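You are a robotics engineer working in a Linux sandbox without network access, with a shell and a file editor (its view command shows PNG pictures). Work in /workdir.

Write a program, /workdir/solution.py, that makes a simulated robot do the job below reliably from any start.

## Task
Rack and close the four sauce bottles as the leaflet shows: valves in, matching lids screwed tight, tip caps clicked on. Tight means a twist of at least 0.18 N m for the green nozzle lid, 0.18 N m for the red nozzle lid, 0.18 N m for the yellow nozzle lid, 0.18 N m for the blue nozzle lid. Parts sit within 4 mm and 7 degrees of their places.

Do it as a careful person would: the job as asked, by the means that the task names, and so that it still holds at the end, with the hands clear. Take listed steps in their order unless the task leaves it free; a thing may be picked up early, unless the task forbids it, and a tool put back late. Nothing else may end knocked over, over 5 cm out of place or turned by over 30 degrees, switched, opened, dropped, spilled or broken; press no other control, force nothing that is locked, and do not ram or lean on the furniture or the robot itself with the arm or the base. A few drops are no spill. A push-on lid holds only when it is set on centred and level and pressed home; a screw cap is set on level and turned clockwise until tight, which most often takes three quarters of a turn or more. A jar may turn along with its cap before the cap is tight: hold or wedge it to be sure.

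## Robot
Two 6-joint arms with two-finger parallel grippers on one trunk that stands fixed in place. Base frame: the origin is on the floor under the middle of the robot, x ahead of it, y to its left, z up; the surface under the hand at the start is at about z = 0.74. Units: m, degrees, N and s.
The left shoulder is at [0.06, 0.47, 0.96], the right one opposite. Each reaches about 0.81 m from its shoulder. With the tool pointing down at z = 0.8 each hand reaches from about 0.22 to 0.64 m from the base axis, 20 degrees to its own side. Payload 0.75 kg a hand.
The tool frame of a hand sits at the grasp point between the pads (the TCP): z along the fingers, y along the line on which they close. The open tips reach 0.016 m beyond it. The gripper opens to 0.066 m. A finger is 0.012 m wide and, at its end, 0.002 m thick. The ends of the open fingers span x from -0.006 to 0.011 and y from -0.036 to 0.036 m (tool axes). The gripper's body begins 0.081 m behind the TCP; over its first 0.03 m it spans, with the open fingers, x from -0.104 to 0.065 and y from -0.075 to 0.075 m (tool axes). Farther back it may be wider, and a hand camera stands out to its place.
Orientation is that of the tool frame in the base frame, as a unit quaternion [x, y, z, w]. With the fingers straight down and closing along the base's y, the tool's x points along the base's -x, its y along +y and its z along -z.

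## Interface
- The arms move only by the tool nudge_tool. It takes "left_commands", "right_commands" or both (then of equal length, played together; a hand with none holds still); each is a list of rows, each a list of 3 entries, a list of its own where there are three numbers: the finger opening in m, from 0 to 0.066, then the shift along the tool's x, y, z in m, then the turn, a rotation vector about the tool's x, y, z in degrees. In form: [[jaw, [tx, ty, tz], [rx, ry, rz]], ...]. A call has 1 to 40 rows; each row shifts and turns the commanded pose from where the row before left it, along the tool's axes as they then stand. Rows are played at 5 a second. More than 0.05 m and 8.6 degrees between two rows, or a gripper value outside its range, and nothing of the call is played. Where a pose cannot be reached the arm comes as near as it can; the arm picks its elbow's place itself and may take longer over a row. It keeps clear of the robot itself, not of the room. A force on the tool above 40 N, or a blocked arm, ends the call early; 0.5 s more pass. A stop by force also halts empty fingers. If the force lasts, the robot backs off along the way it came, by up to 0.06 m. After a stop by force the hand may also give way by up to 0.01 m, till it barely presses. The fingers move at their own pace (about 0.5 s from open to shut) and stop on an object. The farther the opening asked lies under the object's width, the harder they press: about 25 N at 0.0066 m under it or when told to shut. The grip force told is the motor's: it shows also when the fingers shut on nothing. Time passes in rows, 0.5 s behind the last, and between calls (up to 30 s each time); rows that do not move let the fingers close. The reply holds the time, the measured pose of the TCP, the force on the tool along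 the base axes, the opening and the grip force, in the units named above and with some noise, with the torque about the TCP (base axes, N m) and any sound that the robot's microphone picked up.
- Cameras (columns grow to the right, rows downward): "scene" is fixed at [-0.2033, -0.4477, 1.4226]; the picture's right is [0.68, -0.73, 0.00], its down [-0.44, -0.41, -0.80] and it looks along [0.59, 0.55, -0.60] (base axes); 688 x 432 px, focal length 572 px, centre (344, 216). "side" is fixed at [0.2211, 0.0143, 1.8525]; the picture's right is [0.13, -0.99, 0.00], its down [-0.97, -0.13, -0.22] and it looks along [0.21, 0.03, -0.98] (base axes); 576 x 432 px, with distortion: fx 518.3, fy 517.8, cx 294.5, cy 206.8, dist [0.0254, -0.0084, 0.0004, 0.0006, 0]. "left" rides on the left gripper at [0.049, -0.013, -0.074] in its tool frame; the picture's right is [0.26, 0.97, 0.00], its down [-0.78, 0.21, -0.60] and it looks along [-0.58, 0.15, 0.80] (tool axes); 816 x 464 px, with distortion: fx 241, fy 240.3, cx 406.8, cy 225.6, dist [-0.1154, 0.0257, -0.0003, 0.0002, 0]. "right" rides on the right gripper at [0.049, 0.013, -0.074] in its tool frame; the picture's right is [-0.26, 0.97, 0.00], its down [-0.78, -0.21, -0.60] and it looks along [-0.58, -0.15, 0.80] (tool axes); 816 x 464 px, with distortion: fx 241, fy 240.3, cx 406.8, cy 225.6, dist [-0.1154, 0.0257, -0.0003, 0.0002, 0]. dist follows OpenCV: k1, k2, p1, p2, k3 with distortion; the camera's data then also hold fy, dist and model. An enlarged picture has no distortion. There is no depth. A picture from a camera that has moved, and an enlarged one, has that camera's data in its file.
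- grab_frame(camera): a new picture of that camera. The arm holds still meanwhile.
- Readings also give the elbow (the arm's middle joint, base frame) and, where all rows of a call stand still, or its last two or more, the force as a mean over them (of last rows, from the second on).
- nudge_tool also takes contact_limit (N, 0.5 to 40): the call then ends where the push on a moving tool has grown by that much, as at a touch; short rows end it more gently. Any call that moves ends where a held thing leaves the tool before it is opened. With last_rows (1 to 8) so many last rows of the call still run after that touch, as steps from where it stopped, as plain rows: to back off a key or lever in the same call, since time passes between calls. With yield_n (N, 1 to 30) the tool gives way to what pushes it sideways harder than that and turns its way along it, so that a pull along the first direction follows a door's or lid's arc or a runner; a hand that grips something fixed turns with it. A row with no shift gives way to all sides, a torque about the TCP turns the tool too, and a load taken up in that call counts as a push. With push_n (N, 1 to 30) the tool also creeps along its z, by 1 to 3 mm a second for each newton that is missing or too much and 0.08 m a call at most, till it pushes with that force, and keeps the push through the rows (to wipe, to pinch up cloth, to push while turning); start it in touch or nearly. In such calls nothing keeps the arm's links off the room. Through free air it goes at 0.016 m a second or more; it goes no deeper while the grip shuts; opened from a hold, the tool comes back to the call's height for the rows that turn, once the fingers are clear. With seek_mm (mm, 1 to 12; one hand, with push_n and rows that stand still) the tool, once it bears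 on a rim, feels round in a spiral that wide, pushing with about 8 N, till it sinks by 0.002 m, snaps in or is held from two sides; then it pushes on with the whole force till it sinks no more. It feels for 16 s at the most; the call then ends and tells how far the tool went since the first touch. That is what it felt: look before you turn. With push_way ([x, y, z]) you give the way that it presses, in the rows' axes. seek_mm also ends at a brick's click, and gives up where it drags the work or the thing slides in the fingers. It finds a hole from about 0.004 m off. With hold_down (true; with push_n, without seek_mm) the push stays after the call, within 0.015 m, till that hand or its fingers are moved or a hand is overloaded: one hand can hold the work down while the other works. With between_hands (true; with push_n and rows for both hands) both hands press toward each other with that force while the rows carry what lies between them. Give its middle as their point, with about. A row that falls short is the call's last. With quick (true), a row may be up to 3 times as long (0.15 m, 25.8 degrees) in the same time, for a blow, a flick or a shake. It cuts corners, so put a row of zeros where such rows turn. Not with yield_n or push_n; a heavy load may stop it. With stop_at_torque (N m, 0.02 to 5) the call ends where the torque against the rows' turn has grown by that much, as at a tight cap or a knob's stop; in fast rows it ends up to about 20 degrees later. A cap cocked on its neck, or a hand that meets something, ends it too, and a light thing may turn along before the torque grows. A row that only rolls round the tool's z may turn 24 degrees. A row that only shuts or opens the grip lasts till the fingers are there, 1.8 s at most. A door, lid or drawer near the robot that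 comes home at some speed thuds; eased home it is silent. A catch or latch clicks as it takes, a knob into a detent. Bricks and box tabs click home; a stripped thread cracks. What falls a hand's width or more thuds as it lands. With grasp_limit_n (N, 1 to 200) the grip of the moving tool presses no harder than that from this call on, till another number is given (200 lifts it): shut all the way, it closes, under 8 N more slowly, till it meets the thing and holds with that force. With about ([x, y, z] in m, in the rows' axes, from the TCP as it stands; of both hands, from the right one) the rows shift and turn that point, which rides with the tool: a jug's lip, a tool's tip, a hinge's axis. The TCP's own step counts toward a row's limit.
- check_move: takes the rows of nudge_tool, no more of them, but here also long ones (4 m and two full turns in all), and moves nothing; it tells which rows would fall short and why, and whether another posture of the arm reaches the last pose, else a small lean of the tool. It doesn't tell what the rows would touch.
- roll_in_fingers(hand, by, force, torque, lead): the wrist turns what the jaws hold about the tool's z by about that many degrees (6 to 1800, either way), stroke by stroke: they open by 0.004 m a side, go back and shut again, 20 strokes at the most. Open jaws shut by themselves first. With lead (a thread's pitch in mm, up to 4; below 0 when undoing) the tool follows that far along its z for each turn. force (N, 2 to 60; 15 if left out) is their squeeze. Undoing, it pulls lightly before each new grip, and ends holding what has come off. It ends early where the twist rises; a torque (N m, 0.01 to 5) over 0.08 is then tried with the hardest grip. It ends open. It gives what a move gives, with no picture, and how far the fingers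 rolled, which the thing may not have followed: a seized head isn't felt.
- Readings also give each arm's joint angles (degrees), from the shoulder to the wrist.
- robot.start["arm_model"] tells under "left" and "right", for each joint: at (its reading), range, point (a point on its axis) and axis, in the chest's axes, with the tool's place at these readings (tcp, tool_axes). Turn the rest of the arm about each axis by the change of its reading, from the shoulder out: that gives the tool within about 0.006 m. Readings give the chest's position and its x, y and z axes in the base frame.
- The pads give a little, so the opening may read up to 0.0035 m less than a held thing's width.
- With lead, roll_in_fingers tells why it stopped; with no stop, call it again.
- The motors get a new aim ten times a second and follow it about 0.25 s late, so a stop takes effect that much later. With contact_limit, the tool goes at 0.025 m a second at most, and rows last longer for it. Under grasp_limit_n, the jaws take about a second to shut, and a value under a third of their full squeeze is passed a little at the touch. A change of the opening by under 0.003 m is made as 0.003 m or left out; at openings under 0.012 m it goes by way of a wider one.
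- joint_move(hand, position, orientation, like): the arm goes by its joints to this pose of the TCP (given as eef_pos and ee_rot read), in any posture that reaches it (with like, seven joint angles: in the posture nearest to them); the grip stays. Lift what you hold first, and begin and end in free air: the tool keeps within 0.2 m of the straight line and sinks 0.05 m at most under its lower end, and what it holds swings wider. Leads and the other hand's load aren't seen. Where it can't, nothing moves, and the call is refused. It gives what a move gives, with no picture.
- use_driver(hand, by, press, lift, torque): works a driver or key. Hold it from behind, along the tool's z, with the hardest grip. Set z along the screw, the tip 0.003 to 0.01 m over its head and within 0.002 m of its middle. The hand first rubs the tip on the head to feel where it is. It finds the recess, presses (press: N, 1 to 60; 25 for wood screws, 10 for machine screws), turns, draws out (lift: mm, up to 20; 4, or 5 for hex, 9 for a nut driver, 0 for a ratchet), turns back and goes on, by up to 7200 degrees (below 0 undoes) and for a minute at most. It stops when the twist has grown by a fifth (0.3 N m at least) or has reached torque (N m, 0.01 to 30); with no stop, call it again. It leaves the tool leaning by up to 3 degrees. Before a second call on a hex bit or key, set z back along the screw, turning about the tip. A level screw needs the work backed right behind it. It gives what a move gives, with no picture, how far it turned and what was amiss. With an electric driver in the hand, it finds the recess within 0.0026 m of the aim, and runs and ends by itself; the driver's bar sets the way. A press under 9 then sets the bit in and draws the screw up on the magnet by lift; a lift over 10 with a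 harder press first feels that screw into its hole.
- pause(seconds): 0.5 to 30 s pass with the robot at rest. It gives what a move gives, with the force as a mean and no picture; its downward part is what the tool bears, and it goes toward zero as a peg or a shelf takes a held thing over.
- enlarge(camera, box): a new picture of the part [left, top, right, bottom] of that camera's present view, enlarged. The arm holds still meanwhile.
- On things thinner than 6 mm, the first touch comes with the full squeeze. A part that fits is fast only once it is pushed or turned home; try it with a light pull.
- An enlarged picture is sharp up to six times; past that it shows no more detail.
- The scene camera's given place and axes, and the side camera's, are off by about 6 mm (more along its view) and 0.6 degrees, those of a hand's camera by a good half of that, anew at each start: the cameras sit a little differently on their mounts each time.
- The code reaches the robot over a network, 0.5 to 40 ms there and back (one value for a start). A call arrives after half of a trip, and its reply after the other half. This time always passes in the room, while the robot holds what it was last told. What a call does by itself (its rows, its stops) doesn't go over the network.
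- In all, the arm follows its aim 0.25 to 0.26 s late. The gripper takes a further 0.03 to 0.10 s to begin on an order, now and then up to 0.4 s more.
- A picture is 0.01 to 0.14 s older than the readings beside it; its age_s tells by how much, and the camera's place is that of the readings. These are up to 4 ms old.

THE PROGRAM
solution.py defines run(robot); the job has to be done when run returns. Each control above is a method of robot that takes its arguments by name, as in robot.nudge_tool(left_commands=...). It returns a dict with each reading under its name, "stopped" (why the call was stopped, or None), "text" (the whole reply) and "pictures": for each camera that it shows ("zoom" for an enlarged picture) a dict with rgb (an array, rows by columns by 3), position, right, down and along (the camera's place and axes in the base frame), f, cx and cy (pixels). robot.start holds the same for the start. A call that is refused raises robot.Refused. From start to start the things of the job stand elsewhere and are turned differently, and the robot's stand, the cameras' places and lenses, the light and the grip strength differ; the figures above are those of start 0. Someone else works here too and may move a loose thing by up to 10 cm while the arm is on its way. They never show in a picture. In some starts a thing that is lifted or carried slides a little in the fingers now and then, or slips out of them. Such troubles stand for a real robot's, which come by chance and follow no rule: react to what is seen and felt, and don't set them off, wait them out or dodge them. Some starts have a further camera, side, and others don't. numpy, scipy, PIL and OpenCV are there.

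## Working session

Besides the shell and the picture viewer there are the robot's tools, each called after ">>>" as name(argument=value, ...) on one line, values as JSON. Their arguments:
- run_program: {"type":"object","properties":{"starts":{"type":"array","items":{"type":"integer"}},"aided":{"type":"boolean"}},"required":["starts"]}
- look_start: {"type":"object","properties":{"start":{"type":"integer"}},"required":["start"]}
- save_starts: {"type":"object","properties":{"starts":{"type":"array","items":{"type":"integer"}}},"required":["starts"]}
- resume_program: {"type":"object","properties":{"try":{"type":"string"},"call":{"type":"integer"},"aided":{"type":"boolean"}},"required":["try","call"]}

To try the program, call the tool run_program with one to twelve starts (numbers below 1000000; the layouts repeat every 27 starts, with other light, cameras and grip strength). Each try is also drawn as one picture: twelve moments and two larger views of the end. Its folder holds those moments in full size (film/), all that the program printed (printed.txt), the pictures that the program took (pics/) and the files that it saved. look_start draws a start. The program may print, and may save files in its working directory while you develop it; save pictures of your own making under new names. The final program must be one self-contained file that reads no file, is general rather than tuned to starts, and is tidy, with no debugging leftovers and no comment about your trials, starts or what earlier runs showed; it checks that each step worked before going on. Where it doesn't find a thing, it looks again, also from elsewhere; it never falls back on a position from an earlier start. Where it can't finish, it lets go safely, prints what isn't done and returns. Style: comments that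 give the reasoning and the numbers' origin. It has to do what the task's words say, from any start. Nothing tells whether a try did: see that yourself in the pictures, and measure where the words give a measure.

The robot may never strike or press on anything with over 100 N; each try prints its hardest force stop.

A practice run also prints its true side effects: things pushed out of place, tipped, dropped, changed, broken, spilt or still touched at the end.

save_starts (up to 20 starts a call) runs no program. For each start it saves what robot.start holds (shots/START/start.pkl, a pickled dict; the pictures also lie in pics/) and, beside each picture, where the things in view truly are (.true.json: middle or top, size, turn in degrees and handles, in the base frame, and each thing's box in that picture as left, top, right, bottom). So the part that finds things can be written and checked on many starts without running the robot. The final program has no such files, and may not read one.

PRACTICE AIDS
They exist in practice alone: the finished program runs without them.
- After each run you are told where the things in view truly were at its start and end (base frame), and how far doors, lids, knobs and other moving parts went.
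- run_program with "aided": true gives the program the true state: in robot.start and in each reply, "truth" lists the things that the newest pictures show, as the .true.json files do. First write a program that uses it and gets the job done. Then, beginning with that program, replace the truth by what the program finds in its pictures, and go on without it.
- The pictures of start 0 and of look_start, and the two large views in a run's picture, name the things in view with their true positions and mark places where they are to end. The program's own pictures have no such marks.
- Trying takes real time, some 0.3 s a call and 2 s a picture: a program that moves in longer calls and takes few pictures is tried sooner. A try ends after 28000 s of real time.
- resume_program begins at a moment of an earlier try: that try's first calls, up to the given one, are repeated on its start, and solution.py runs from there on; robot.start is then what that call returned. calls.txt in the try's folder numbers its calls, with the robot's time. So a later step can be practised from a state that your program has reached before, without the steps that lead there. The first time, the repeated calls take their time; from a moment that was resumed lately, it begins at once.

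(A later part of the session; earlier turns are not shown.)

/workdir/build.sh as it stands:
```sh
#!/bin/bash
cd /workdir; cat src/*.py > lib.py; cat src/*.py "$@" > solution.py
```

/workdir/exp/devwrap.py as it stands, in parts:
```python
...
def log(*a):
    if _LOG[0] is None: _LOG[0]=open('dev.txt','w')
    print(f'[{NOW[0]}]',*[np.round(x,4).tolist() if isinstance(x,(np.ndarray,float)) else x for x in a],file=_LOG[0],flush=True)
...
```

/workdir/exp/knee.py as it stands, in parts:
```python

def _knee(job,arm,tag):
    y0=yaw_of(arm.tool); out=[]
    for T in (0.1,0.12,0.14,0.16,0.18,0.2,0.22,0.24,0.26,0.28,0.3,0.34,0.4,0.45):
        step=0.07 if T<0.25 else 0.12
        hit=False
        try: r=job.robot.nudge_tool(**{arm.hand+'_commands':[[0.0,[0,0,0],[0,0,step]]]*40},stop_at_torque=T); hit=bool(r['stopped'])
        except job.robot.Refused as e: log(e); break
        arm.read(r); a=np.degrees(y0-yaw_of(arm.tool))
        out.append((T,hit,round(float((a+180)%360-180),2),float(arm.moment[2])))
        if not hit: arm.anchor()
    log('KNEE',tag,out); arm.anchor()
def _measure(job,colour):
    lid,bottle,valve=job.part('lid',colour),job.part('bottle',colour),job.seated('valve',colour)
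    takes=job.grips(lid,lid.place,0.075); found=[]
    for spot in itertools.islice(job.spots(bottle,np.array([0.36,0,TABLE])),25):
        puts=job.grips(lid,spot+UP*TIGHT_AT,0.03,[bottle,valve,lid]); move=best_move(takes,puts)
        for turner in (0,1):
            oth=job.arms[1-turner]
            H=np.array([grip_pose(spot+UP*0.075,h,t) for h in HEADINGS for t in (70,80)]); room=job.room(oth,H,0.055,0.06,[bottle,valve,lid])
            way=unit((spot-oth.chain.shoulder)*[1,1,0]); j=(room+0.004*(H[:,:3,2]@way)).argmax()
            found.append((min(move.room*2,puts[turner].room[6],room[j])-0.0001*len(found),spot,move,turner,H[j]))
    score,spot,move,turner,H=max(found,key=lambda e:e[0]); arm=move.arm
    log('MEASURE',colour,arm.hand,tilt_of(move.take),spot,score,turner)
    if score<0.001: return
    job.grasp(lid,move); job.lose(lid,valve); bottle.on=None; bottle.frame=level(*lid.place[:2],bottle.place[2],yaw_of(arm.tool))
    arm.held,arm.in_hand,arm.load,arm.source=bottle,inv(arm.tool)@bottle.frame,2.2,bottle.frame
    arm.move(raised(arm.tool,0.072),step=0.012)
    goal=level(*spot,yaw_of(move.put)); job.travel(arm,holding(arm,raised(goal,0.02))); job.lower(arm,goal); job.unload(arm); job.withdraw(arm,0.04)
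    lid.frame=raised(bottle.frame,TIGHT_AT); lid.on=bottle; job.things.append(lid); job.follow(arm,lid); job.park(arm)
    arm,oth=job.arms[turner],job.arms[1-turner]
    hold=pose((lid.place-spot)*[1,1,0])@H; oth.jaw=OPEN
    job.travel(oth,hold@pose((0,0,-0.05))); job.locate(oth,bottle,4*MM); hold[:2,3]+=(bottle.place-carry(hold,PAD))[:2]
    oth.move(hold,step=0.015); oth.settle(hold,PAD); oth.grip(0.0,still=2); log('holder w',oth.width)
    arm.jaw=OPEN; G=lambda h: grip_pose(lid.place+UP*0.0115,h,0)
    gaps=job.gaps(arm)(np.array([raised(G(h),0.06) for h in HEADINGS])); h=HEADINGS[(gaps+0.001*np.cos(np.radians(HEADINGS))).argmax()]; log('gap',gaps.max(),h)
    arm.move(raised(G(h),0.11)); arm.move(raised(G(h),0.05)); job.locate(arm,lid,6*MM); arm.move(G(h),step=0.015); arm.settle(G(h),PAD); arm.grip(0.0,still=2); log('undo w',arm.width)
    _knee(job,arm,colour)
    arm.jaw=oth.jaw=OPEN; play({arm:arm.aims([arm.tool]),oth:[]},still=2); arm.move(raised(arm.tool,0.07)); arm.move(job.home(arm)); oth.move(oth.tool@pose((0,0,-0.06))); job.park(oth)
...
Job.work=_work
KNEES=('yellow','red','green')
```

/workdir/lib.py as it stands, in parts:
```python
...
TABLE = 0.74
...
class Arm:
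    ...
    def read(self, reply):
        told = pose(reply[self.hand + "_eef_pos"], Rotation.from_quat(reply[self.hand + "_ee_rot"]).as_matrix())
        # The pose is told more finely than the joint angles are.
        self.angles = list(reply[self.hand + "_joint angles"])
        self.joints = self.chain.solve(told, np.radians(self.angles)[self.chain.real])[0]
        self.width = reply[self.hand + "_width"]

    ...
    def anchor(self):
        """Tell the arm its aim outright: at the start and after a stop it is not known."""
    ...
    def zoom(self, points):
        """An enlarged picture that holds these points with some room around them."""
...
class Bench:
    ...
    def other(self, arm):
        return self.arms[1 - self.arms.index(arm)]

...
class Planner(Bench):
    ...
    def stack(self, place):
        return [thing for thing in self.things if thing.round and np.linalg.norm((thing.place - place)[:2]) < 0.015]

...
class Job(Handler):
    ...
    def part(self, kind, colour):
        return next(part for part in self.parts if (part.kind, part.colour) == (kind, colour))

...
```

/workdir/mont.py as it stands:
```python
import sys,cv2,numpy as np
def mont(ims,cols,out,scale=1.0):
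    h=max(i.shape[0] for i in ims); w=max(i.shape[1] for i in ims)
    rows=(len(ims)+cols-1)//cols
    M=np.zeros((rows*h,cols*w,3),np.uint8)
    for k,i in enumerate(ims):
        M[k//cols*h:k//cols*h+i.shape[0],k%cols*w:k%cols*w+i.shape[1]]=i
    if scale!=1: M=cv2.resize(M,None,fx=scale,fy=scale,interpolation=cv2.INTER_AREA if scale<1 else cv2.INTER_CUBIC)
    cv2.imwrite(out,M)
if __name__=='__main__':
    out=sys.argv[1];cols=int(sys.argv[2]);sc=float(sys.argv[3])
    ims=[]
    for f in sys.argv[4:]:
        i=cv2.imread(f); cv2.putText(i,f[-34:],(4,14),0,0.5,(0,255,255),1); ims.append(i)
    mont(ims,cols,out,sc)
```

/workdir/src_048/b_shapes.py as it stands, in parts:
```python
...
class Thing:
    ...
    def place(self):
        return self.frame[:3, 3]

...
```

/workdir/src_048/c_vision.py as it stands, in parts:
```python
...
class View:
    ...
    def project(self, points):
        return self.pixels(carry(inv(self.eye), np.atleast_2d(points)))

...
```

```bash
cd /workdir && grep -n "def grips\|def spots\|def room\|def gaps\|def best_move\|def grip_pose\|def lose\|^HEADINGS\|^TILTS\|^Move\|^Grips\|^class Move\|^class Grips" -A6 src/*.py | cut -c1-170 | grep -v '^--' | head -100; grep KNEE runs/0[34]*/dev.txt | cut -c1-420
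```

```text
src/d_arm.py:8:TILTS = np.arange(-30, 61, 5)
src/d_arm.py-9-# Degrees by which each joint's aim must lead it before it slides, backward and forward, and
src/d_arm.py-10-# what each N m of the arm's weight adds to that; measured by stepping the joints to and fro.
src/d_arm.py-11-SLACK = np.radians([[-0.17, -0.32, 0, -0.2, -0.05, -0.18], [0.17, 0.1, 0.25, 0.25, 0.3, 0.18]])
src/d_arm.py-12-SLACK_PER_NM = np.radians([[0, -0.22, -0.28, 0, -0.5, 0], [0, -0.055, -0.1, 0, -0.4, 0]])
src/d_arm.py-13-# N m per radian by which a joint's motor answers a lead of its aim.
src/d_arm.py-14-STIFFNESS = np.array([70, 265, 227, 30, 100, 9])
src/g_bench.py:48:    def lose(self, *parts):
src/g_bench.py-49-        self.things = [thing for thing in self.things if thing not in parts]
src/g_bench.py-50-        for part in parts:
src/g_bench.py-51-            part.on = None
src/g_bench.py-52-            part.lay(part.frame)
src/g_bench.py-53-
src/g_bench.py-54-    def bodies(self, but=()):
src/g_bench.py:75:    def gaps(self, arm):
src/g_bench.py-76-        """A function that tells the arm's clearance at poses."""
src/g_bench.py-77-        obstacles = self.bodies([arm.held]) + self.furniture
src/g_bench.py-78-        held = (arm.held, arm.in_hand) if arm.held else None
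src/g_bench.py-79-        return lambda poses: clearance(arm, poses, arm.jaw or arm.width, obstacles, held, self.other(arm))
src/g_bench.py-80-
src/g_bench.py-81-    def travel(self, arm, goal):
src/h_work.py:7:HEADINGS = np.arange(-180, 180, 10)
src/h_work.py-8-# Room around the hand: the least that will do, enough to look no further, and all that is of use.
src/h_work.py-9-LEAST, ENOUGH, AMPLE = 2.5 * MM, 7 * MM, 15 * MM
src/h_work.py-10-# The width of the plate's tabs, a tight lid's foot on its bottle, and the pitch of their thread.
src/h_work.py-11-TAB, TIGHT_AT, PITCH = 29.8 * MM, 120.5 * MM, 4 * MM
src/h_work.py-12-
src/h_work.py-13-
src/h_work.py:33:Move = collections.namedtuple("Move", "arm take put width room")
src/h_work.py-34-
src/h_work.py-35-
src/h_work.py:36:def grip_pose(place, heading, tilt):
src/h_work.py-37-    axes = tool_axes(heading, tilt)
src/h_work.py-38-    return pose(place - axes @ PAD, axes)
src/h_work.py-39-
src/h_work.py-40-
src/h_work.py-41-GRIPS = np.array([grip_pose(np.zeros(3), heading, tilt) for tilt in TILTS for heading in HEADINGS])
src/h_work.py-42-# Grips across a part's axis from all the way round, with either side of the hand up.
src/h_work.py:68:class Grips:
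src/h_work.py-69-    """Of poses for every tilt and heading, the one for each tilt that suits an arm best."""
src/h_work.py-70-
src/h_work.py-71-    def __init__(self, arm, poses, room, width):
src/h_work.py-72-        outward = unit((poses[:, :3, 3] - arm.chain.shoulder) * [1, 1, 0])
src/h_work.py-73-        off = np.degrees(np.arccos((np.cross(poses[:, :3, 1], UP) * outward).sum(1).clip(-1, 1)))
src/h_work.py-74-        # Where there is room anyway, a well bent arm whose hand points away from the shoulder is the steadiest.
src/h_work.py:80:def best_move(takes, puts):
src/h_work.py-81-    """The best way for one arm to take a part at one place and set it at another. The part stays
src/h_work.py-82-    upright, so the tilt is the same at both; near 20 degrees the camera sees the work best."""
src/h_work.py-83-    liking = np.array([np.minimum(take.liking, put.liking) + 0.2 * np.maximum(take.liking, put.liking)
src/h_work.py-84-                       - take.arm.dislike for take, put in zip(takes, puts)]) - 5e-5 * np.abs(TILTS - 20)
src/h_work.py-85-    hand, k = np.unravel_index(liking.argmax(), liking.shape)
src/h_work.py-86-    take, put = takes[hand], puts[hand]
src/h_work.py:101:    def room(self, arm, poses, width, rise, but):
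src/h_work.py-102-        """The room at each pose and up to rise above it. The fingertips have to come near the table, so that
src/h_work.py-103-        only counts for the hand's body; a nearly straight arm is unsteady, so its reach to spare counts too."""
src/h_work.py-104-        body = (poses[:, 2, :3] @ BODY_BALLS[:, :3].T - BODY_BALLS[:, 3]).min(1) + poses[:, 2, 3] - TABLE
src/h_work.py-105-        spare = np.minimum(*(posture(arm, inv(arm.foot(arm.error)) @ raised(poses, lift))[2] for lift in (0, rise)))
src/h_work.py-106-        room = np.minimum(body, 0.6 * spare).clip(max=AMPLE)
src/h_work.py-107-        obstacles = self.bodies(but) + self.furniture[1:]
src/h_work.py:120:    def grips(self, part, place, rise, but=(), most=AMPLE):
src/h_work.py-121-        """Each arm's grips on the part, were it to stand at that place."""
src/h_work.py-122-        poses = pose(place + UP * HANDLING[part.kind].height) @ GRIPS
src/h_work.py-123-        return self.choices(poses, width_of(part), rise, [part, *but, *self.stack(place)], most)
src/h_work.py-124-
src/h_work.py-125-    def takes(self, part, place=None, but=()):
src/h_work.py-126-        place = part.place if place is None else place
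src/h_work.py:152:    def spots(self, part, near):
src/h_work.py-153-        """Free places for a part, well within the table's edges and 0.035 m apart, the nearest first. Those close
src/h_work.py-154-        to other things come later, and last those over 0.63 m from the shoulders, where the arms get straight."""
src/h_work.py-155-        grid = np.array(list(itertools.product(np.arange(-0.23, 0.17, 0.01), np.arange(-0.32, 0.38, 0.01), [0])))
src/h_work.py-156-        grid = grid + self.rack.place * [1, 1, 0] + UP * TABLE
src/h_work.py-157-        grid = grid[~self.behind(grid)]
src/h_work.py-158-        gap = self.distances(grid + UP * 0.005, [part]) - part.shape.radius
runs/039_start37/dev.txt:[782] KNEE green [(0.12, True, 0.16, -0.06), (0.16, True, 0.37, 0.0), (0.2, True, 0.63, 0.0), (0.24, True, 1.04, 0.0), (0.28, True, 1.91, -0.01), (0.32, True, 2.16, -0.01), (0.4, True, 2.78, 0.04), (0.5, True, 3.92, -0.06), (0.6, False, 8.6, 0.46)]
runs/039_start37/dev.txt:[838] KNEE red [(0.12, True, -0.0, 0.03), (0.16, True, 0.24, -0.02), (0.2, True, 0.36, 0.04), (0.24, True, 0.58, 0.0), (0.28, True, 1.16, 0.01), (0.32, True, 1.53, 0.04), (0.4, True, 2.34, 0.02), (0.5, True, 3.28, 0.03), (0.6, True, 4.65, -0.01)]
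runs/042_start52/dev.txt:[882] KNEE yellow [(0.1, True, 0.1, 0.0), (0.12, True, 0.16, 0.0), (0.14, True, 0.26, 0.03), (0.16, True, 0.42, 0.01), (0.18, True, 0.58, -0.01), (0.2, True, 0.69, 0.01), (0.22, True, 1.1, -0.01), (0.24, True, 1.36, -0.01), (0.26, True, 1.62, 0.05), (0.28, True, 2.03, 0.03), (0.3, True, 2.55, -0.02), (0.34, False, 4.4, 0.45), (0.4, False, 6.57, 0.34), (0.45, False, 9.64, 0.19)]
runs/042_start52/dev.txt:[935] KNEE red [(0.1, True, 0.0, -0.06), (0.12, True, 0.09, 0.02), (0.14, True, 0.18, -0.04), (0.16, True, 0.34, 0.02), (0.18, True, 0.34, -0.04), (0.2, True, 0.59, -0.01), (0.22, True, 0.67, -0.04), (0.24, True, 1.17, -0.01), (0.26, True, 1.33, 0.02), (0.28, True, 1.66, -0.02), (0.3, True, 1.98, -0.07), (0.34, True, 2.32, -0.01), (0.4, False, 3.78, 0.46), (0.45, False, 5.64, 0.48)]
runs/042_start52/dev.txt:[985] KNEE green [(0.1, True, 0.11, -0.01), (0.12, True, 0.22, 0.02), (0.14, True, 0.47, 0.04), (0.16, True, 0.58, 0.01), (0.18, True, 0.83, 0.02), (0.2, True, 0.94, 0.0), (0.22, True, 1.06, -0.01), (0.24, True, 1.41, 0.03), (0.26, True, 1.88, 0.05), (0.28, True, 2.36, 0.01), (0.3, True, 2.58, -0.01), (0.34, True, 3.19, 0.0), (0.4, True, 3.77, 0.03), (0.45, False, 4.71, 0.55)]
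```

```bash
cd /workdir && sed -i "s/^KNEES=.*/KNEES=('yellow','red','green','blue')/" exp/knee.py && ./build.sh exp/devwrap.py exp/hooks.py exp/knee.py; tail -1 solution.py
```

```text
KNEES=('yellow','red','green','blue')
```

>>> resume_program(try="047_start59", call=880)

```text
start 59: the program ran to its end; ended at 2049 s after 163 calls; force stops 0; side effects: none; picture: runs/054_start59/film.png
truly, at the start (base frame, m): black bottle plate middle [0.338, 0.085, 0.745], turned -90.0 degrees; mint sauce bottle middle [0.561, 0.412, 0.807], turned -106.0 degrees; drip valve middle [0.256, 0.438, 0.751], turned -107.0 degrees; red wine jus bottle middle [0.403, 0.318, 0.807], turned -171.0 degrees; drip valve middle [0.333, 0.412, 0.751], turned 69.0 degrees; mustard bottle middle [0.502, 0.312, 0.807], turned -95.0 degrees; drip valve middle [0.636, -0.225, 0.751], turned 54.0 degrees; aioli bottle middle [0.237, 0.256, 0.807], turned 114.0 degrees; drip valve middle [0.224, -0.208, 0.751], turned 173.0 degrees; green nozzle lid middle [0.386, -0.224, 0.767], turned -179.0 degrees; green tip cap middle [0.237, -0.159, 0.75], turned -16.0 degrees; red nozzle lid middle [0.427, -0.143, 0.767], turned 11.0 degrees; red tip cap middle [0.296, -0.162, 0.75], turned -171.0 degrees; yellow nozzle lid middle [0.303, -0.225, 0.767], turned -163.0 degrees; yellow tip cap middle [0.251, 0.069, 0.75], turned -87.0 degrees; blue nozzle lid middle [0.548, -0.124, 0.767], turned -90.0 degrees
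truly, at the end (base frame, m): black bottle plate middle [0.463, 0.084, 0.797], turned -90.0 degrees; mint sauce bottle middle [0.333, -0.055, 0.807], turned 16.0 degrees; red wine jus bottle middle [0.312, 0.164, 0.807], turned -52.0 degrees; drip valve middle [0.311, 0.164, 0.876], turned -136.0 degrees; mustard bottle middle [0.256, -0.005, 0.807], turned 11.0 degrees; drip valve middle [0.462, -0.025, 0.886], turned 101.0 degrees; aioli bottle middle [0.462, -0.025, 0.817], turned -137.0 degrees; drip valve middle [0.255, -0.005, 0.876], turned -117.0 degrees; green nozzle lid middle [0.333, -0.055, 0.887], turned -158.0 degrees; green tip cap middle [0.237, -0.159, 0.75], turned -16.0 degrees; red nozzle lid middle [0.312, 0.164, 0.887], turned 7.0 degrees; red tip cap middle [0.296, -0.162, 0.75], turned -171.0 degrees; yellow nozzle lid middle [0.256, -0.005, 0.887], turned 134.0 degrees; yellow tip cap middle [0.251, 0.069, 0.75], turned -87.0 degrees; blue nozzle lid middle [0.462, -0.025, 0.897], turned 139.0 degrees; blue tip cap middle [0.47, -0.261, 0.75], turned 132.0 degrees
[1043] Not done: green bottle, red bottle, yellow bottle, green valve, red valve, yellow valve, green cap, red cap, y
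```

```bash
cd /workdir && cp solution_048.py solution.py; R=$(ls -d runs/054_*); grep "KNEE\|MEASURE\|!!\|holder\|undo w\|Trace\|Error" $R/dev.txt | cut -c1-420
```

```text
[880] MEASURE yellow left 15.0 [0.252, -0.01, 0.74] 0.0134 0
[906] holder w 0.0539
[916] undo w 0.05
[932] KNEE yellow [(0.1, True, 0.16, 0.04), (0.12, True, 0.16, 0.0), (0.14, True, 0.16, 0.05), (0.16, True, 0.51, 0.02), (0.18, True, 0.66, 0.02), (0.2, True, 0.92, 0.03), (0.22, True, 1.43, -0.02), (0.24, True, 1.84, 0.07), (0.26, True, 2.25, 0.04), (0.28, True, 2.92, -0.01), (0.3, True, 3.02, 0.0), (0.34, True, 3.84, 0.02), (0.4, False, 5.27, 0.51), (0.45, False, 6.77, 0.44)]
[938] MEASURE red left 5.0 [0.312, 0.16, 0.74] 0.0077 0
[962] holder w 0.0546
[967] undo w 0.05
[985] KNEE red [(0.1, True, 0.09, 0.04), (0.12, True, 0.35, 0.01), (0.14, True, 0.44, -0.01), (0.16, True, 0.6, 0.04), (0.18, True, 1.37, -0.01), (0.2, True, 1.94, 0.04), (0.22, False, 2.61, 0.36), (0.24, False, 3.37, 0.32), (0.26, False, 6.36, 0.2), (0.28, True, 7.44, -0.02), (0.3, True, 7.7, -0.01), (0.34, True, 9.1, -0.02), (0.4, False, 10.34, 0.49), (0.45, True, 11.16, 0.01)]
[991] MEASURE green left 15.0 [0.332, -0.06, 0.74] 0.0068 1
[1011] holder w 0.0542
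[1021] undo w 0.05
[1037] KNEE green [(0.1, True, 0.15, 0.02), (0.12, True, 0.15, 0.02), (0.14, True, 0.16, 0.04), (0.16, True, 0.24, 0.02), (0.18, True, 0.4, 0.01), (0.2, True, 0.57, 0.0), (0.22, True, 0.98, 0.02), (0.24, True, 1.23, -0.01), (0.26, True, 1.39, 0.01), (0.28, True, 1.64, 0.03), (0.3, True, 2.06, 0.01), (0.34, True, 2.38, -0.02), (0.4, False, 4.18, 0.39), (0.45, False, 6.51, 0.37)]
[1043] MEASURE blue right 20.0 [0.312, -0.24, 0.74] -0.0014 1
[1043] !! Not done: green bottle, red bottle, yellow bottle, green valve, red valve, yellow valve, green cap, red cap, yellow cap, blue cap
```

```bash
cd /workdir && printf 'def run(robot):\n    robot.pause(seconds=0.5)\n' > solution.py; grep "STROKES\|stroke " runs/047_start59/dev.txt | cut -c1-100
```

```text
[347] STROKES red lid left 5 [20, -100] [-20, -60]
[357]   stroke 12.0 full False M 0.07 F 13 z 877.1
[365]   stroke 12.0 full False M 0.06 F 15 z 875.7
[373]   stroke 12.0 full False M 0.03 F 15 z 874.4
[381]   stroke 12.0 full False M 0.12 F 18 z 873.1
[389]   stroke 12.0 full False M 0.24 F 18 z 871.7
[398]   stroke 26.0 gauge True M -0.01 F 7 z 871.0
[405]   stroke 26.0 full False M 0.27 F 30 z 870.9
[413]   stroke 28.0 full False M 0.3 F 31 z 871.1
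[421]   stroke 30.0 full False M 0.35 F 31 z 871.0
[429]   stroke 31.0 full False M 0.42 F 32 z 870.9
[437]   stroke 31.0 full False M 0.35 F 32 z 870.8
[462] STROKES yellow lid left 20 [15, -105] [-25, -65]
[472]   stroke 12.0 full False M 0.14 F 14 z 876.4
[480]   stroke 12.0 full False M 0.09 F 14 z 875.0
[488]   stroke 12.0 full False M 0.07 F 16 z 873.9
[496]   stroke 12.0 full False M 0.14 F 16 z 872.8
[504]   stroke 12.0 full False M 0.3 F 15 z 871.2
[513]   stroke 26.0 gauge True M 0.01 F 7 z 870.4
[520]   stroke 26.0 full False M 0.21 F 31 z 870.6
[528]   stroke 28.0 full False M 0.31 F 32 z 870.5
[536]   stroke 30.0 full False M 0.35 F 35 z 870.4
[544]   stroke 30.167 full False M 0.33 F 36 z 870.6
[552]   stroke 28.7846 full False M 0.32 F 34 z 870.5
[593] STROKES green lid left 5 [25, -95] [-15, -55]
[602]   stroke 12.0 full False M 0.06 F 17 z 877.1
[610]   stroke 12.0 full False M 0.06 F 13 z 875.8
[618]   stroke 12.0 full False M 0.12 F 15 z 874.7
[626]   stroke 12.0 full False M 0.01 F 15 z 873.2
[634]   stroke 12.0 full False M 0.2 F 16 z 872.0
[643]   stroke 26.0 gauge True M 0.03 F 2 z 871.0
[650]   stroke 26.0 full False M 0.36 F 30 z 871.2
[658]   stroke 28.0 full False M 0.39 F 33 z 870.9
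[666]   stroke 30.0 full False M 0.33 F 33 z 871.3
[674]   stroke 30.2517 full False M 0.38 F 31 z 870.9
[682]   stroke 30.2517 full False M 0.33 F 31 z 871.3
[714] STROKES blue lid right 20 [110, -10] [70, 30]
[723]   stroke 12.0 full False M 0.09 F 17 z 877.6
[731]   stroke 12.0 full False M 0.1 F 16 z 876.2
[739]   stroke 12.0 full False M -0.08 F 18 z 875.1
[747]   stroke 12.0 full False M 0.13 F 17 z 873.6
[755]   stroke 12.0 full False M 0.22 F 16 z 872.2
[763]   stroke 26.0 gauge False M 0.28 F 28 z 871.5
[771]   stroke 26.0 gauge False M 0.33 F 28 z 871.4
[779]   stroke 26.0 gauge False M 0.25 F 28 z 871.4
[787]   stroke 26.0 gauge False M 0.22 F 27 z 871.5
[795]   stroke 26.0 gauge False M 0.21 F 28 z 871.3
[803]   stroke 26.0 gauge False M 0.23 F 27 z 871.7
[811]   stroke 26.0 gauge False M 0.24 F 28 z 871.4
[819]   stroke 26.0 gauge False M 0.2 F 29 z 871.6
[827]   stroke 26.0 gauge False M 0.18 F 29 z 871.4
[836]   stroke 26.0 gauge True M 0.01 F 6 z 871.3
[843]   stroke 26.0 full False M 0.27 F 33 z 871.4
[851]   stroke 28.0 full False M 0.28 F 32 z 871.4
[859]   stroke 28.2296 full False M 0.2 F 34 z 871.4
[867]   stroke 28.2296 full False M 0.26 F 31 z 871.3
[875]   stroke 28.2296 full False M 0.31 F 30 z 871.6
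```

>>> resume_program(try="047_start59", call=880)

```text
start 59: the program ran to its end; ended at 1458 s after 1 calls; force stops 0; side effects: none; picture: runs/055_start59/film.png
truly, at the start (base frame, m): black bottle plate middle [0.338, 0.085, 0.745], turned -90.0 degrees; mint sauce bottle middle [0.561, 0.412, 0.807], turned -106.0 degrees; drip valve middle [0.256, 0.438, 0.751], turned -107.0 degrees; red wine jus bottle middle [0.403, 0.318, 0.807], turned -171.0 degrees; drip valve middle [0.333, 0.412, 0.751], turned 69.0 degrees; mustard bottle middle [0.502, 0.312, 0.807], turned -95.0 degrees; drip valve middle [0.636, -0.225, 0.751], turned 54.0 degrees; aioli bottle middle [0.237, 0.256, 0.807], turned 114.0 degrees; drip valve middle [0.224, -0.208, 0.751], turned 173.0 degrees; green nozzle lid middle [0.386, -0.224, 0.767], turned -179.0 degrees; green tip cap middle [0.237, -0.159, 0.75], turned -16.0 degrees; red nozzle lid middle [0.427, -0.143, 0.767], turned 11.0 degrees; red tip cap middle [0.296, -0.162, 0.75], turned -171.0 degrees; yellow nozzle lid middle [0.303, -0.225, 0.767], turned -163.0 degrees; yellow tip cap middle [0.251, 0.069, 0.75], turned -87.0 degrees; blue nozzle lid middle [0.548, -0.124, 0.767], turned -90.0 degrees
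truly, at the end (base frame, m): black bottle plate middle [0.463, 0.084, 0.797], turned -90.0 degrees; mint sauce bottle middle [0.462, 0.194, 0.817], turned 47.0 degrees; red wine jus bottle middle [0.463, 0.12, 0.817], turned -42.0 degrees; mustard bottle middle [0.463, 0.049, 0.817], turned 33.0 degrees; aioli bottle middle [0.462, -0.025, 0.817], turned -137.0 degrees; green nozzle lid middle [0.462, 0.194, 0.897], turned -125.0 degrees; green tip cap middle [0.237, -0.159, 0.75], turned -16.0 degrees; red nozzle lid middle [0.463, 0.12, 0.897], turned 22.0 degrees; red tip cap middle [0.296, -0.162, 0.75], turned -171.0 degrees; yellow nozzle lid middle [0.463, 0.049, 0.897], turned 160.0 degrees; yellow tip cap middle [0.251, 0.069, 0.75], turned -87.0 degrees; blue nozzle lid middle [0.462, -0.025, 0.897], turned 139.0 degrees; blue tip cap middle [0.47, -0.261, 0.75], turned 132.0 degrees; sauce rail middle [0.453, 0.085, 0.775], turned -90.0 degrees; leaflet middle [0.653, 0.146, 0.873], turned -88.0 degrees; black mill head middle [0.368, 0.543, 0.757], turned -90.0 degrees
```

```bash
cd /workdir && cp solution_048.py solution.py; cat exp/more.py | head -40; grep -n "def strokes" -A32 src/h_work.py; grep -n "def cone_grip" -A10 src/h_work.py
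```

```text
_NAME={'green':'mint','red':'red wine','yellow':'mustard','blue':'aioli'}
def _rel(job,colour):
    T=job.robot.truth; T=T['things'] if isinstance(T,dict) else T
    b=[t for t in T if t['name'].startswith(_NAME[colour]) and 'bottle' in t['name']]; l=[t for t in T if t['name']==colour+' nozzle lid']
    p=[t for t in T if 'plate' in t['name']]
    return (int((l[0]['yaw']-b[0]['yaw']+180)%360-180),int(b[0]['yaw']),b[0]['tilt'],p and p[0]['centre'][2]) if b and l else None
def _one(job,arm,lid,tilt,span,press,step=5,side=0.0):
    job.swing(arm,lid,tilt,span[0],5*MM); job.follow(arm,lid); before=_rel(job,lid.colour)
    grip=cone_grip(lid,span[0],tilt); play({arm:arm.aims([raised(grip,2*MM),grip],-2*UP)}); arm.grip(0.0,still=2)
    out=unit((lid.place-arm.chain.shoulder)*[1,1,0]); push=-press*UP+side*np.cross(UP,out)
    try:
        play({arm:ramp(arm,grip,2,press)},still=0); f0=arm.force
        play({arm:arm.aims([cone_grip(lid,h,tilt) for h in np.linspace(*span,int(np.ptp(span)/step)+1)[1:]],push)},still=0); f1,m1=arm.force,arm.moment[2]
        play({arm:ramp(arm,arm.tool,press,1)},still=0)
        log('MORE',lid.colour,press,int(np.ptp(span)),step,side,'before',before,'F',round(np.linalg.norm(f0)),round(np.linalg.norm(f1)),f1,'M',m1)
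    except Trouble as e: log('MORE',lid.colour,press,'before',before,str(e)); arm.anchor()
    arm.jaw=jaw_for(width_of(lid)); play({arm:arm.aims([arm.tool])})
def _series(job,colour,series):
    lid=job.part('lid',colour); arm,tilt,long,short=job.strokes(lid); job.park(job.other(arm)); arm.jaw=jaw_for(width_of(lid))
    job.travel(arm,cone_grip(lid,short.mean(),tilt,0.04)); job.follow(arm,lid); arm.move(cone_grip(lid,short.mean(),tilt,5*MM),step=0.015)
    for n,press,width,step,side in series:
        for _ in range(n): _one(job,arm,lid,tilt,short.mean()+np.array([0.5,-0.5])*min(width,np.ptp(long)),press,step,side)
    job.swing(arm,lid,tilt,short.mean(),5*MM); job.follow(arm,lid); log('MORE',colour,'end',_rel(job,colour)); job.rise(arm,0.02)
SERIES={'red':[(4,12,40,1.2,0),(6,26,40,1.2,0),(3,30,16,1.5,0),(3,33,16,1.5,0)],
        'yellow':[(4,26,40,5,0),(4,30,16,1.5,0),(4,33,16,1.5,0)],
        'green':[(3,26,40,5,0),(3,26,40,5,3),(3,26,40,5,6)],
        'blue':[(4,26,40,5,0),(4,29,40,5,0),(4,32,40,5,0)]}
def _work(job):
    for colour,series in SERIES.items():
        try: _series(job,colour,series)
        except Trouble as e: print(e); job.recover()
    for arm in job.arms: job.park(arm)
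Job.work=_work
305:    def strokes(self, lid):
306-        """The arm and the tilt that turn a lid best, and the first and last heading of a long and of a short
307-        clockwise stroke. Over more than 120 degrees the arm's errors would drag the bottle about."""
308-        headings, found = np.arange(175, -180, -5), []
309-        for arm, (k, tilt) in itertools.product(self.arms, enumerate(TILTS)):
310-            poses = np.array([cone_grip(lid, heading, tilt, -6 * MM) for heading in headings])
311-            free = self.room(arm, poses, width_of(lid), 0.012, self.stack(lid.place)) > 5 * MM
312-            stretch = np.linalg.norm(posture(arm, poses)[1] - arm.chain.shoulder, axis=1)
313-            for first, end in np.flatnonzero(np.diff(np.r_[False, free, False])).reshape(-1, 2):
314-                best, spans = first + stretch[first:end].argmin(), []
315-                for steps in np.minimum((24, 8), end - 1 - first):
316-                    spans.append(np.clip(best - steps // 2, first, end - 1 - steps) + np.array([0, steps]))
317-                # An upright hand presses with less strain on its wrist; past 0.55 m the
318-                # arm is so straight that its friction drowns the twist that it feels.
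319-                worth = (2.5 * np.ptp(spans[0]) - 0.25 * abs(tilt - 5) - 500 * max(stretch[spans[1]].max() - 0.55, 0)
320-                         - 3000 * arm.dislike[k])
321-                if end - first > 4:
322-                    found.append((worth, arm, tilt, *headings[np.array(spans)]))
323-        if not found:
324-            raise Trouble(f"no arm has room to turn the {lid.name}")
325-        return max(found, key=lambda entry: entry[0])[1:]
62:def cone_grip(lid, heading, tilt, lift=0.0):
63-    """The grip on a lid's cone at which the fingertips' lower corners all but rest on its top (17.8 mm)."""
64-    height = (17.8 + 5 * np.cos(np.radians(tilt)) + 4.15 * np.sin(np.radians(abs(tilt))) + 1.5) * MM
65-    return grip_pose(lid.place + UP * (height + lift), heading, tilt)
66-
67-
68-class Grips:
69-    """Of poses for every tilt and heading, the one for each tilt that suits an arm best."""
70-
71-    def __init__(self, arm, poses, room, width):
72-        outward = unit((poses[:, :3, 3] - arm.chain.shoulder) * [1, 1, 0])
```

```bash
cd /workdir && grep -n "^class View" -A62 src/c_vision.py | grep -n "def \|self\.[a-z_]* *=" | head -30; grep -n "^LID\|^BOTTLE" -A3 src/b_shapes.py; python - <<'EOF'
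s=open('exp/knee.py').read()
new='''
def _knee(job,arm,tag):
    oth=job.other(arm); lid,bottle=job.part('lid',tag),job.part('bottle',tag); rec=[]
    foot0=np.r_[lid.place[:2],TABLE]
    def note(r,lead):
        arm.read(r); oth.read(r)
        own=job.robot.enlarge(camera=arm.hand,box=[400,200,420,212])['pictures']['zoom']
        v=oth.zoom(foot0+np.array(list(itertools.product((-.028,.028),(-.028,.028),(0.05,0.14)))))
        way=v.eye[:3,3]-foot0; a0=np.arctan2(way[1],way[0]); A=a0+np.radians(np.arange(-60,60,0.2)); strips=[]
        for rad,zs in ((0.0253,np.arange(0.122,0.135,0.0002)),(0.027,np.arange(0.04,0.1,0.0002))):
            P=foot0+np.stack(np.broadcast_arrays(rad*np.cos(A)[None],rad*np.sin(A)[None],zs[:,None]),-1)
            uv=v.project(P.reshape(-1,3)).reshape(len(zs),len(A),2).astype(np.float32)
            strips.append(cv2.remap(v.rgb.astype(np.float32),uv[...,0],uv[...,1],cv2.INTER_LINEAR))
        T=job.robot.truth or []; T=T['things'] if isinstance(T,dict) else T
        rec.append(dict(lead=lead,M=r[arm.hand+'_moment'],Mo=r[oth.hand+'_moment'],right=np.array(own['right']),pos=np.array(own['position']),strips=strips,
                        truth=[(t['name'],t['yaw']) for t in T if np.hypot(*(np.array(t['centre'][:2])-foot0[:2]))<0.02]))
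    lead=0
    for step in [0]+[0.35]*_UP+[-0.35]*9:
        lead+=step
        r=job.robot.nudge_tool(**{arm.hand+'_commands':[[0.0,[0,0,0],[0,0,step]]]+[[0.0,[0,0,0],[0,0,0]]]*2})
        note(r,lead)
    _pk.dump(rec,open(f'knee_{tag}.pkl','wb')); log('KNEE',tag); arm.anchor()
_UP=18
'''
i=s.index('def _measure')
open('exp/knee2.py','w').write(new+s[i:].replace("KNEES=('yellow','red','green','blue')","KNEES=('yellow','red','green')"))
EOF
./build.sh exp/devwrap.py exp/hooks.py exp/knee2.py
```

```text
4:13-    def __init__(self, picture, eye=None, gains=None):
5:14-        self.rgb = np.asarray(picture["rgb"])[:, :, :3].astype(np.float32)
6:15-        self.size = np.array(self.rgb.shape[1::-1])
7:16-        self.focal = np.array([picture["f"], picture.get("fy", picture["f"])], float)
9:18-        self.centre = np.array([picture["cx"], picture["cy"]], float) - 0.5
10:19-        self.dist = np.array(picture["dist"], float) if picture.get("dist") is not None else np.zeros(5)
11:20-        self.told = pose(picture["position"], Rotation.from_matrix(np.column_stack(
13:22-        self.eye = self.told if eye is None else eye
14:23-        self.gains = np.ones(3, np.float32) if gains is None else gains
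15:24-        self.smooth = cv2.GaussianBlur(self.rgb, (0, 0), 0.8)
16:25-        self.blockers = []
18:27-    def pixels(self, local):
28:37-    def project(self, points):
31:40-    def rays(self, uv):
38:47-    def at_height(self, uv, z):
42:51-    def inside(self, uv, border=3):
45:54-    def sample(self, image, uv):
49:58-    def balance(self, points):
57:66-            self.gains = (1 / tint).astype(np.float32)
60:69-    def hsv(self):
63:72-    def mask(self, colour):
183:BOTTLE = Round([(27.5, 0), (27.5, 106.1), (21, 117.4), (21, 133.3), (20.1, 134)],
184-               [(27.5, 0), (27.5, 91.9), (27.5, 106.1), (21, 117.4), (21, 133.3), (18.5, 134)], bore=(17, 132.5))
185-VALVE = Round([(16, 0), (16.5, 8.9), (20.6, 8.9), (20.6, 10.9), (7, 10.9), (7, 20.9), (6, 21.9)],
186-              [(16, 0), (20.6, 8.9), (20.6, 10.9), (7, 10.9), (7, 20.9), (6, 21.9)])
187:LID = Round([(25.3, 0), (25.3, 16.8), (24.6, 17.8), (13.45, 17.8), (11.1, 27.4), (4, 41.9), (4, 51), (2.6, 52.9)],
188-            [(25.3, 0), (25.3, 16.8), (24.6, 17.8), (13.45, 17.8), (4, 41.9), (2.6, 52.9)])
189-CAP = Round([(7.95, 0), (7.95, 10.1), (7.1, 18.3), (6.3, 19)], [(7.95, 0), (7.1, 18.3)])
190-POST = Round([(7.9, 0), (7.9, 42.5), (4.45, 42.5), (4.45, 57.2), (2.5, 61)], [(7.9, 0), (7.9, 42.5)])
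```

>>> resume_program(try="047_start59", call=880)

```text
start 59: the program ran to its end; ended at 1748 s after 352 calls; force stops 0; side effects: none; picture: runs/056_start59/film.png
truly, at the start (base frame, m): black bottle plate middle [0.338, 0.085, 0.745], turned -90.0 degrees; mint sauce bottle middle [0.561, 0.412, 0.807], turned -106.0 degrees; drip valve middle [0.256, 0.438, 0.751], turned -107.0 degrees; red wine jus bottle middle [0.403, 0.318, 0.807], turned -171.0 degrees; drip valve middle [0.333, 0.412, 0.751], turned 69.0 degrees; mustard bottle middle [0.502, 0.312, 0.807], turned -95.0 degrees; drip valve middle [0.636, -0.225, 0.751], turned 54.0 degrees; aioli bottle middle [0.237, 0.256, 0.807], turned 114.0 degrees; drip valve middle [0.224, -0.208, 0.751], turned 173.0 degrees; green nozzle lid middle [0.386, -0.224, 0.767], turned -179.0 degrees; green tip cap middle [0.237, -0.159, 0.75], turned -16.0 degrees; red nozzle lid middle [0.427, -0.143, 0.767], turned 11.0 degrees; red tip cap middle [0.296, -0.162, 0.75], turned -171.0 degrees; yellow nozzle lid middle [0.303, -0.225, 0.767], turned -163.0 degrees; yellow tip cap middle [0.251, 0.069, 0.75], turned -87.0 degrees; blue nozzle lid middle [0.548, -0.124, 0.767], turned -90.0 degrees
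truly, at the end (base frame, m): black bottle plate middle [0.463, 0.085, 0.797], turned -90.0 degrees; mint sauce bottle middle [0.332, -0.055, 0.807], turned 16.0 degrees; red wine jus bottle middle [0.302, 0.162, 0.807], turned -52.0 degrees; mustard bottle middle [0.255, -0.009, 0.807], turned 10.0 degrees; aioli bottle middle [0.462, -0.024, 0.817], turned -137.0 degrees; green nozzle lid middle [0.332, -0.055, 0.887], turned -157.0 degrees; green tip cap middle [0.237, -0.159, 0.75], turned -16.0 degrees; red nozzle lid middle [0.302, 0.162, 0.887], turned 8.0 degrees; red tip cap middle [0.296, -0.162, 0.75], turned -171.0 degrees; yellow nozzle lid middle [0.255, -0.009, 0.887], turned 134.0 degrees; yellow tip cap middle [0.251, 0.069, 0.75], turned -87.0 degrees; blue nozzle lid middle [0.462, -0.024, 0.897], turned 139.0 degrees; blue tip cap middle [0.47, -0.261, 0.75], turned 132.0 degrees; black mill head middle [0.368, 0.543, 0.757], turned -90.0 degrees; top nut middle [0.28, 0.557, 0.749], turned -90.0 degrees; mill collar middle [0.463, 0.537, 0.749], turned -90.0 degrees
[1232] Not done: green bottle, red bottle, yellow bottle, green valve, red valve, yellow valve, green cap, red cap, y
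```

```bash
cd /workdir && cp solution_048.py solution.py; R=$(ls -d runs/056_*); grep "KNEE\|MEASURE\|!!\|Trace\|Error" $R/dev.txt | cut -c1-220; cat > t80.py <<'EOF'
import pickle,sys,glob,numpy as np,cv2
from mont import mont
ims=[]
for f in sorted(glob.glob(sys.argv[1]+'/knee_*.pkl')):
    rec=pickle.load(open(f,'rb'))
    for k in (0,18): ims.append(np.vstack([rec[k]['strips'][0][::-1],rec[k]['strips'][1][::-1]])[:,:,::-1].clip(0,255).astype(np.uint8).copy())
mont(ims,2,'/tmp/a.png',1.0)
EOF
python t80.py $R
```

```text
[880] MEASURE yellow left 15.0 [0.252, -0.01, 0.74] 0.0134 0
[992] KNEE yellow
[998] MEASURE red left 5.0 [0.302, 0.16, 0.74] 0.007 0
[1109] KNEE red
[1115] MEASURE green left 15.0 [0.332, -0.06, 0.74] 0.0068 1
[1226] KNEE green
[1232] !! Not done: green bottle, red bottle, yellow bottle, green valve, red valve, yellow valve, green cap, red cap, yellow cap, blue cap
```

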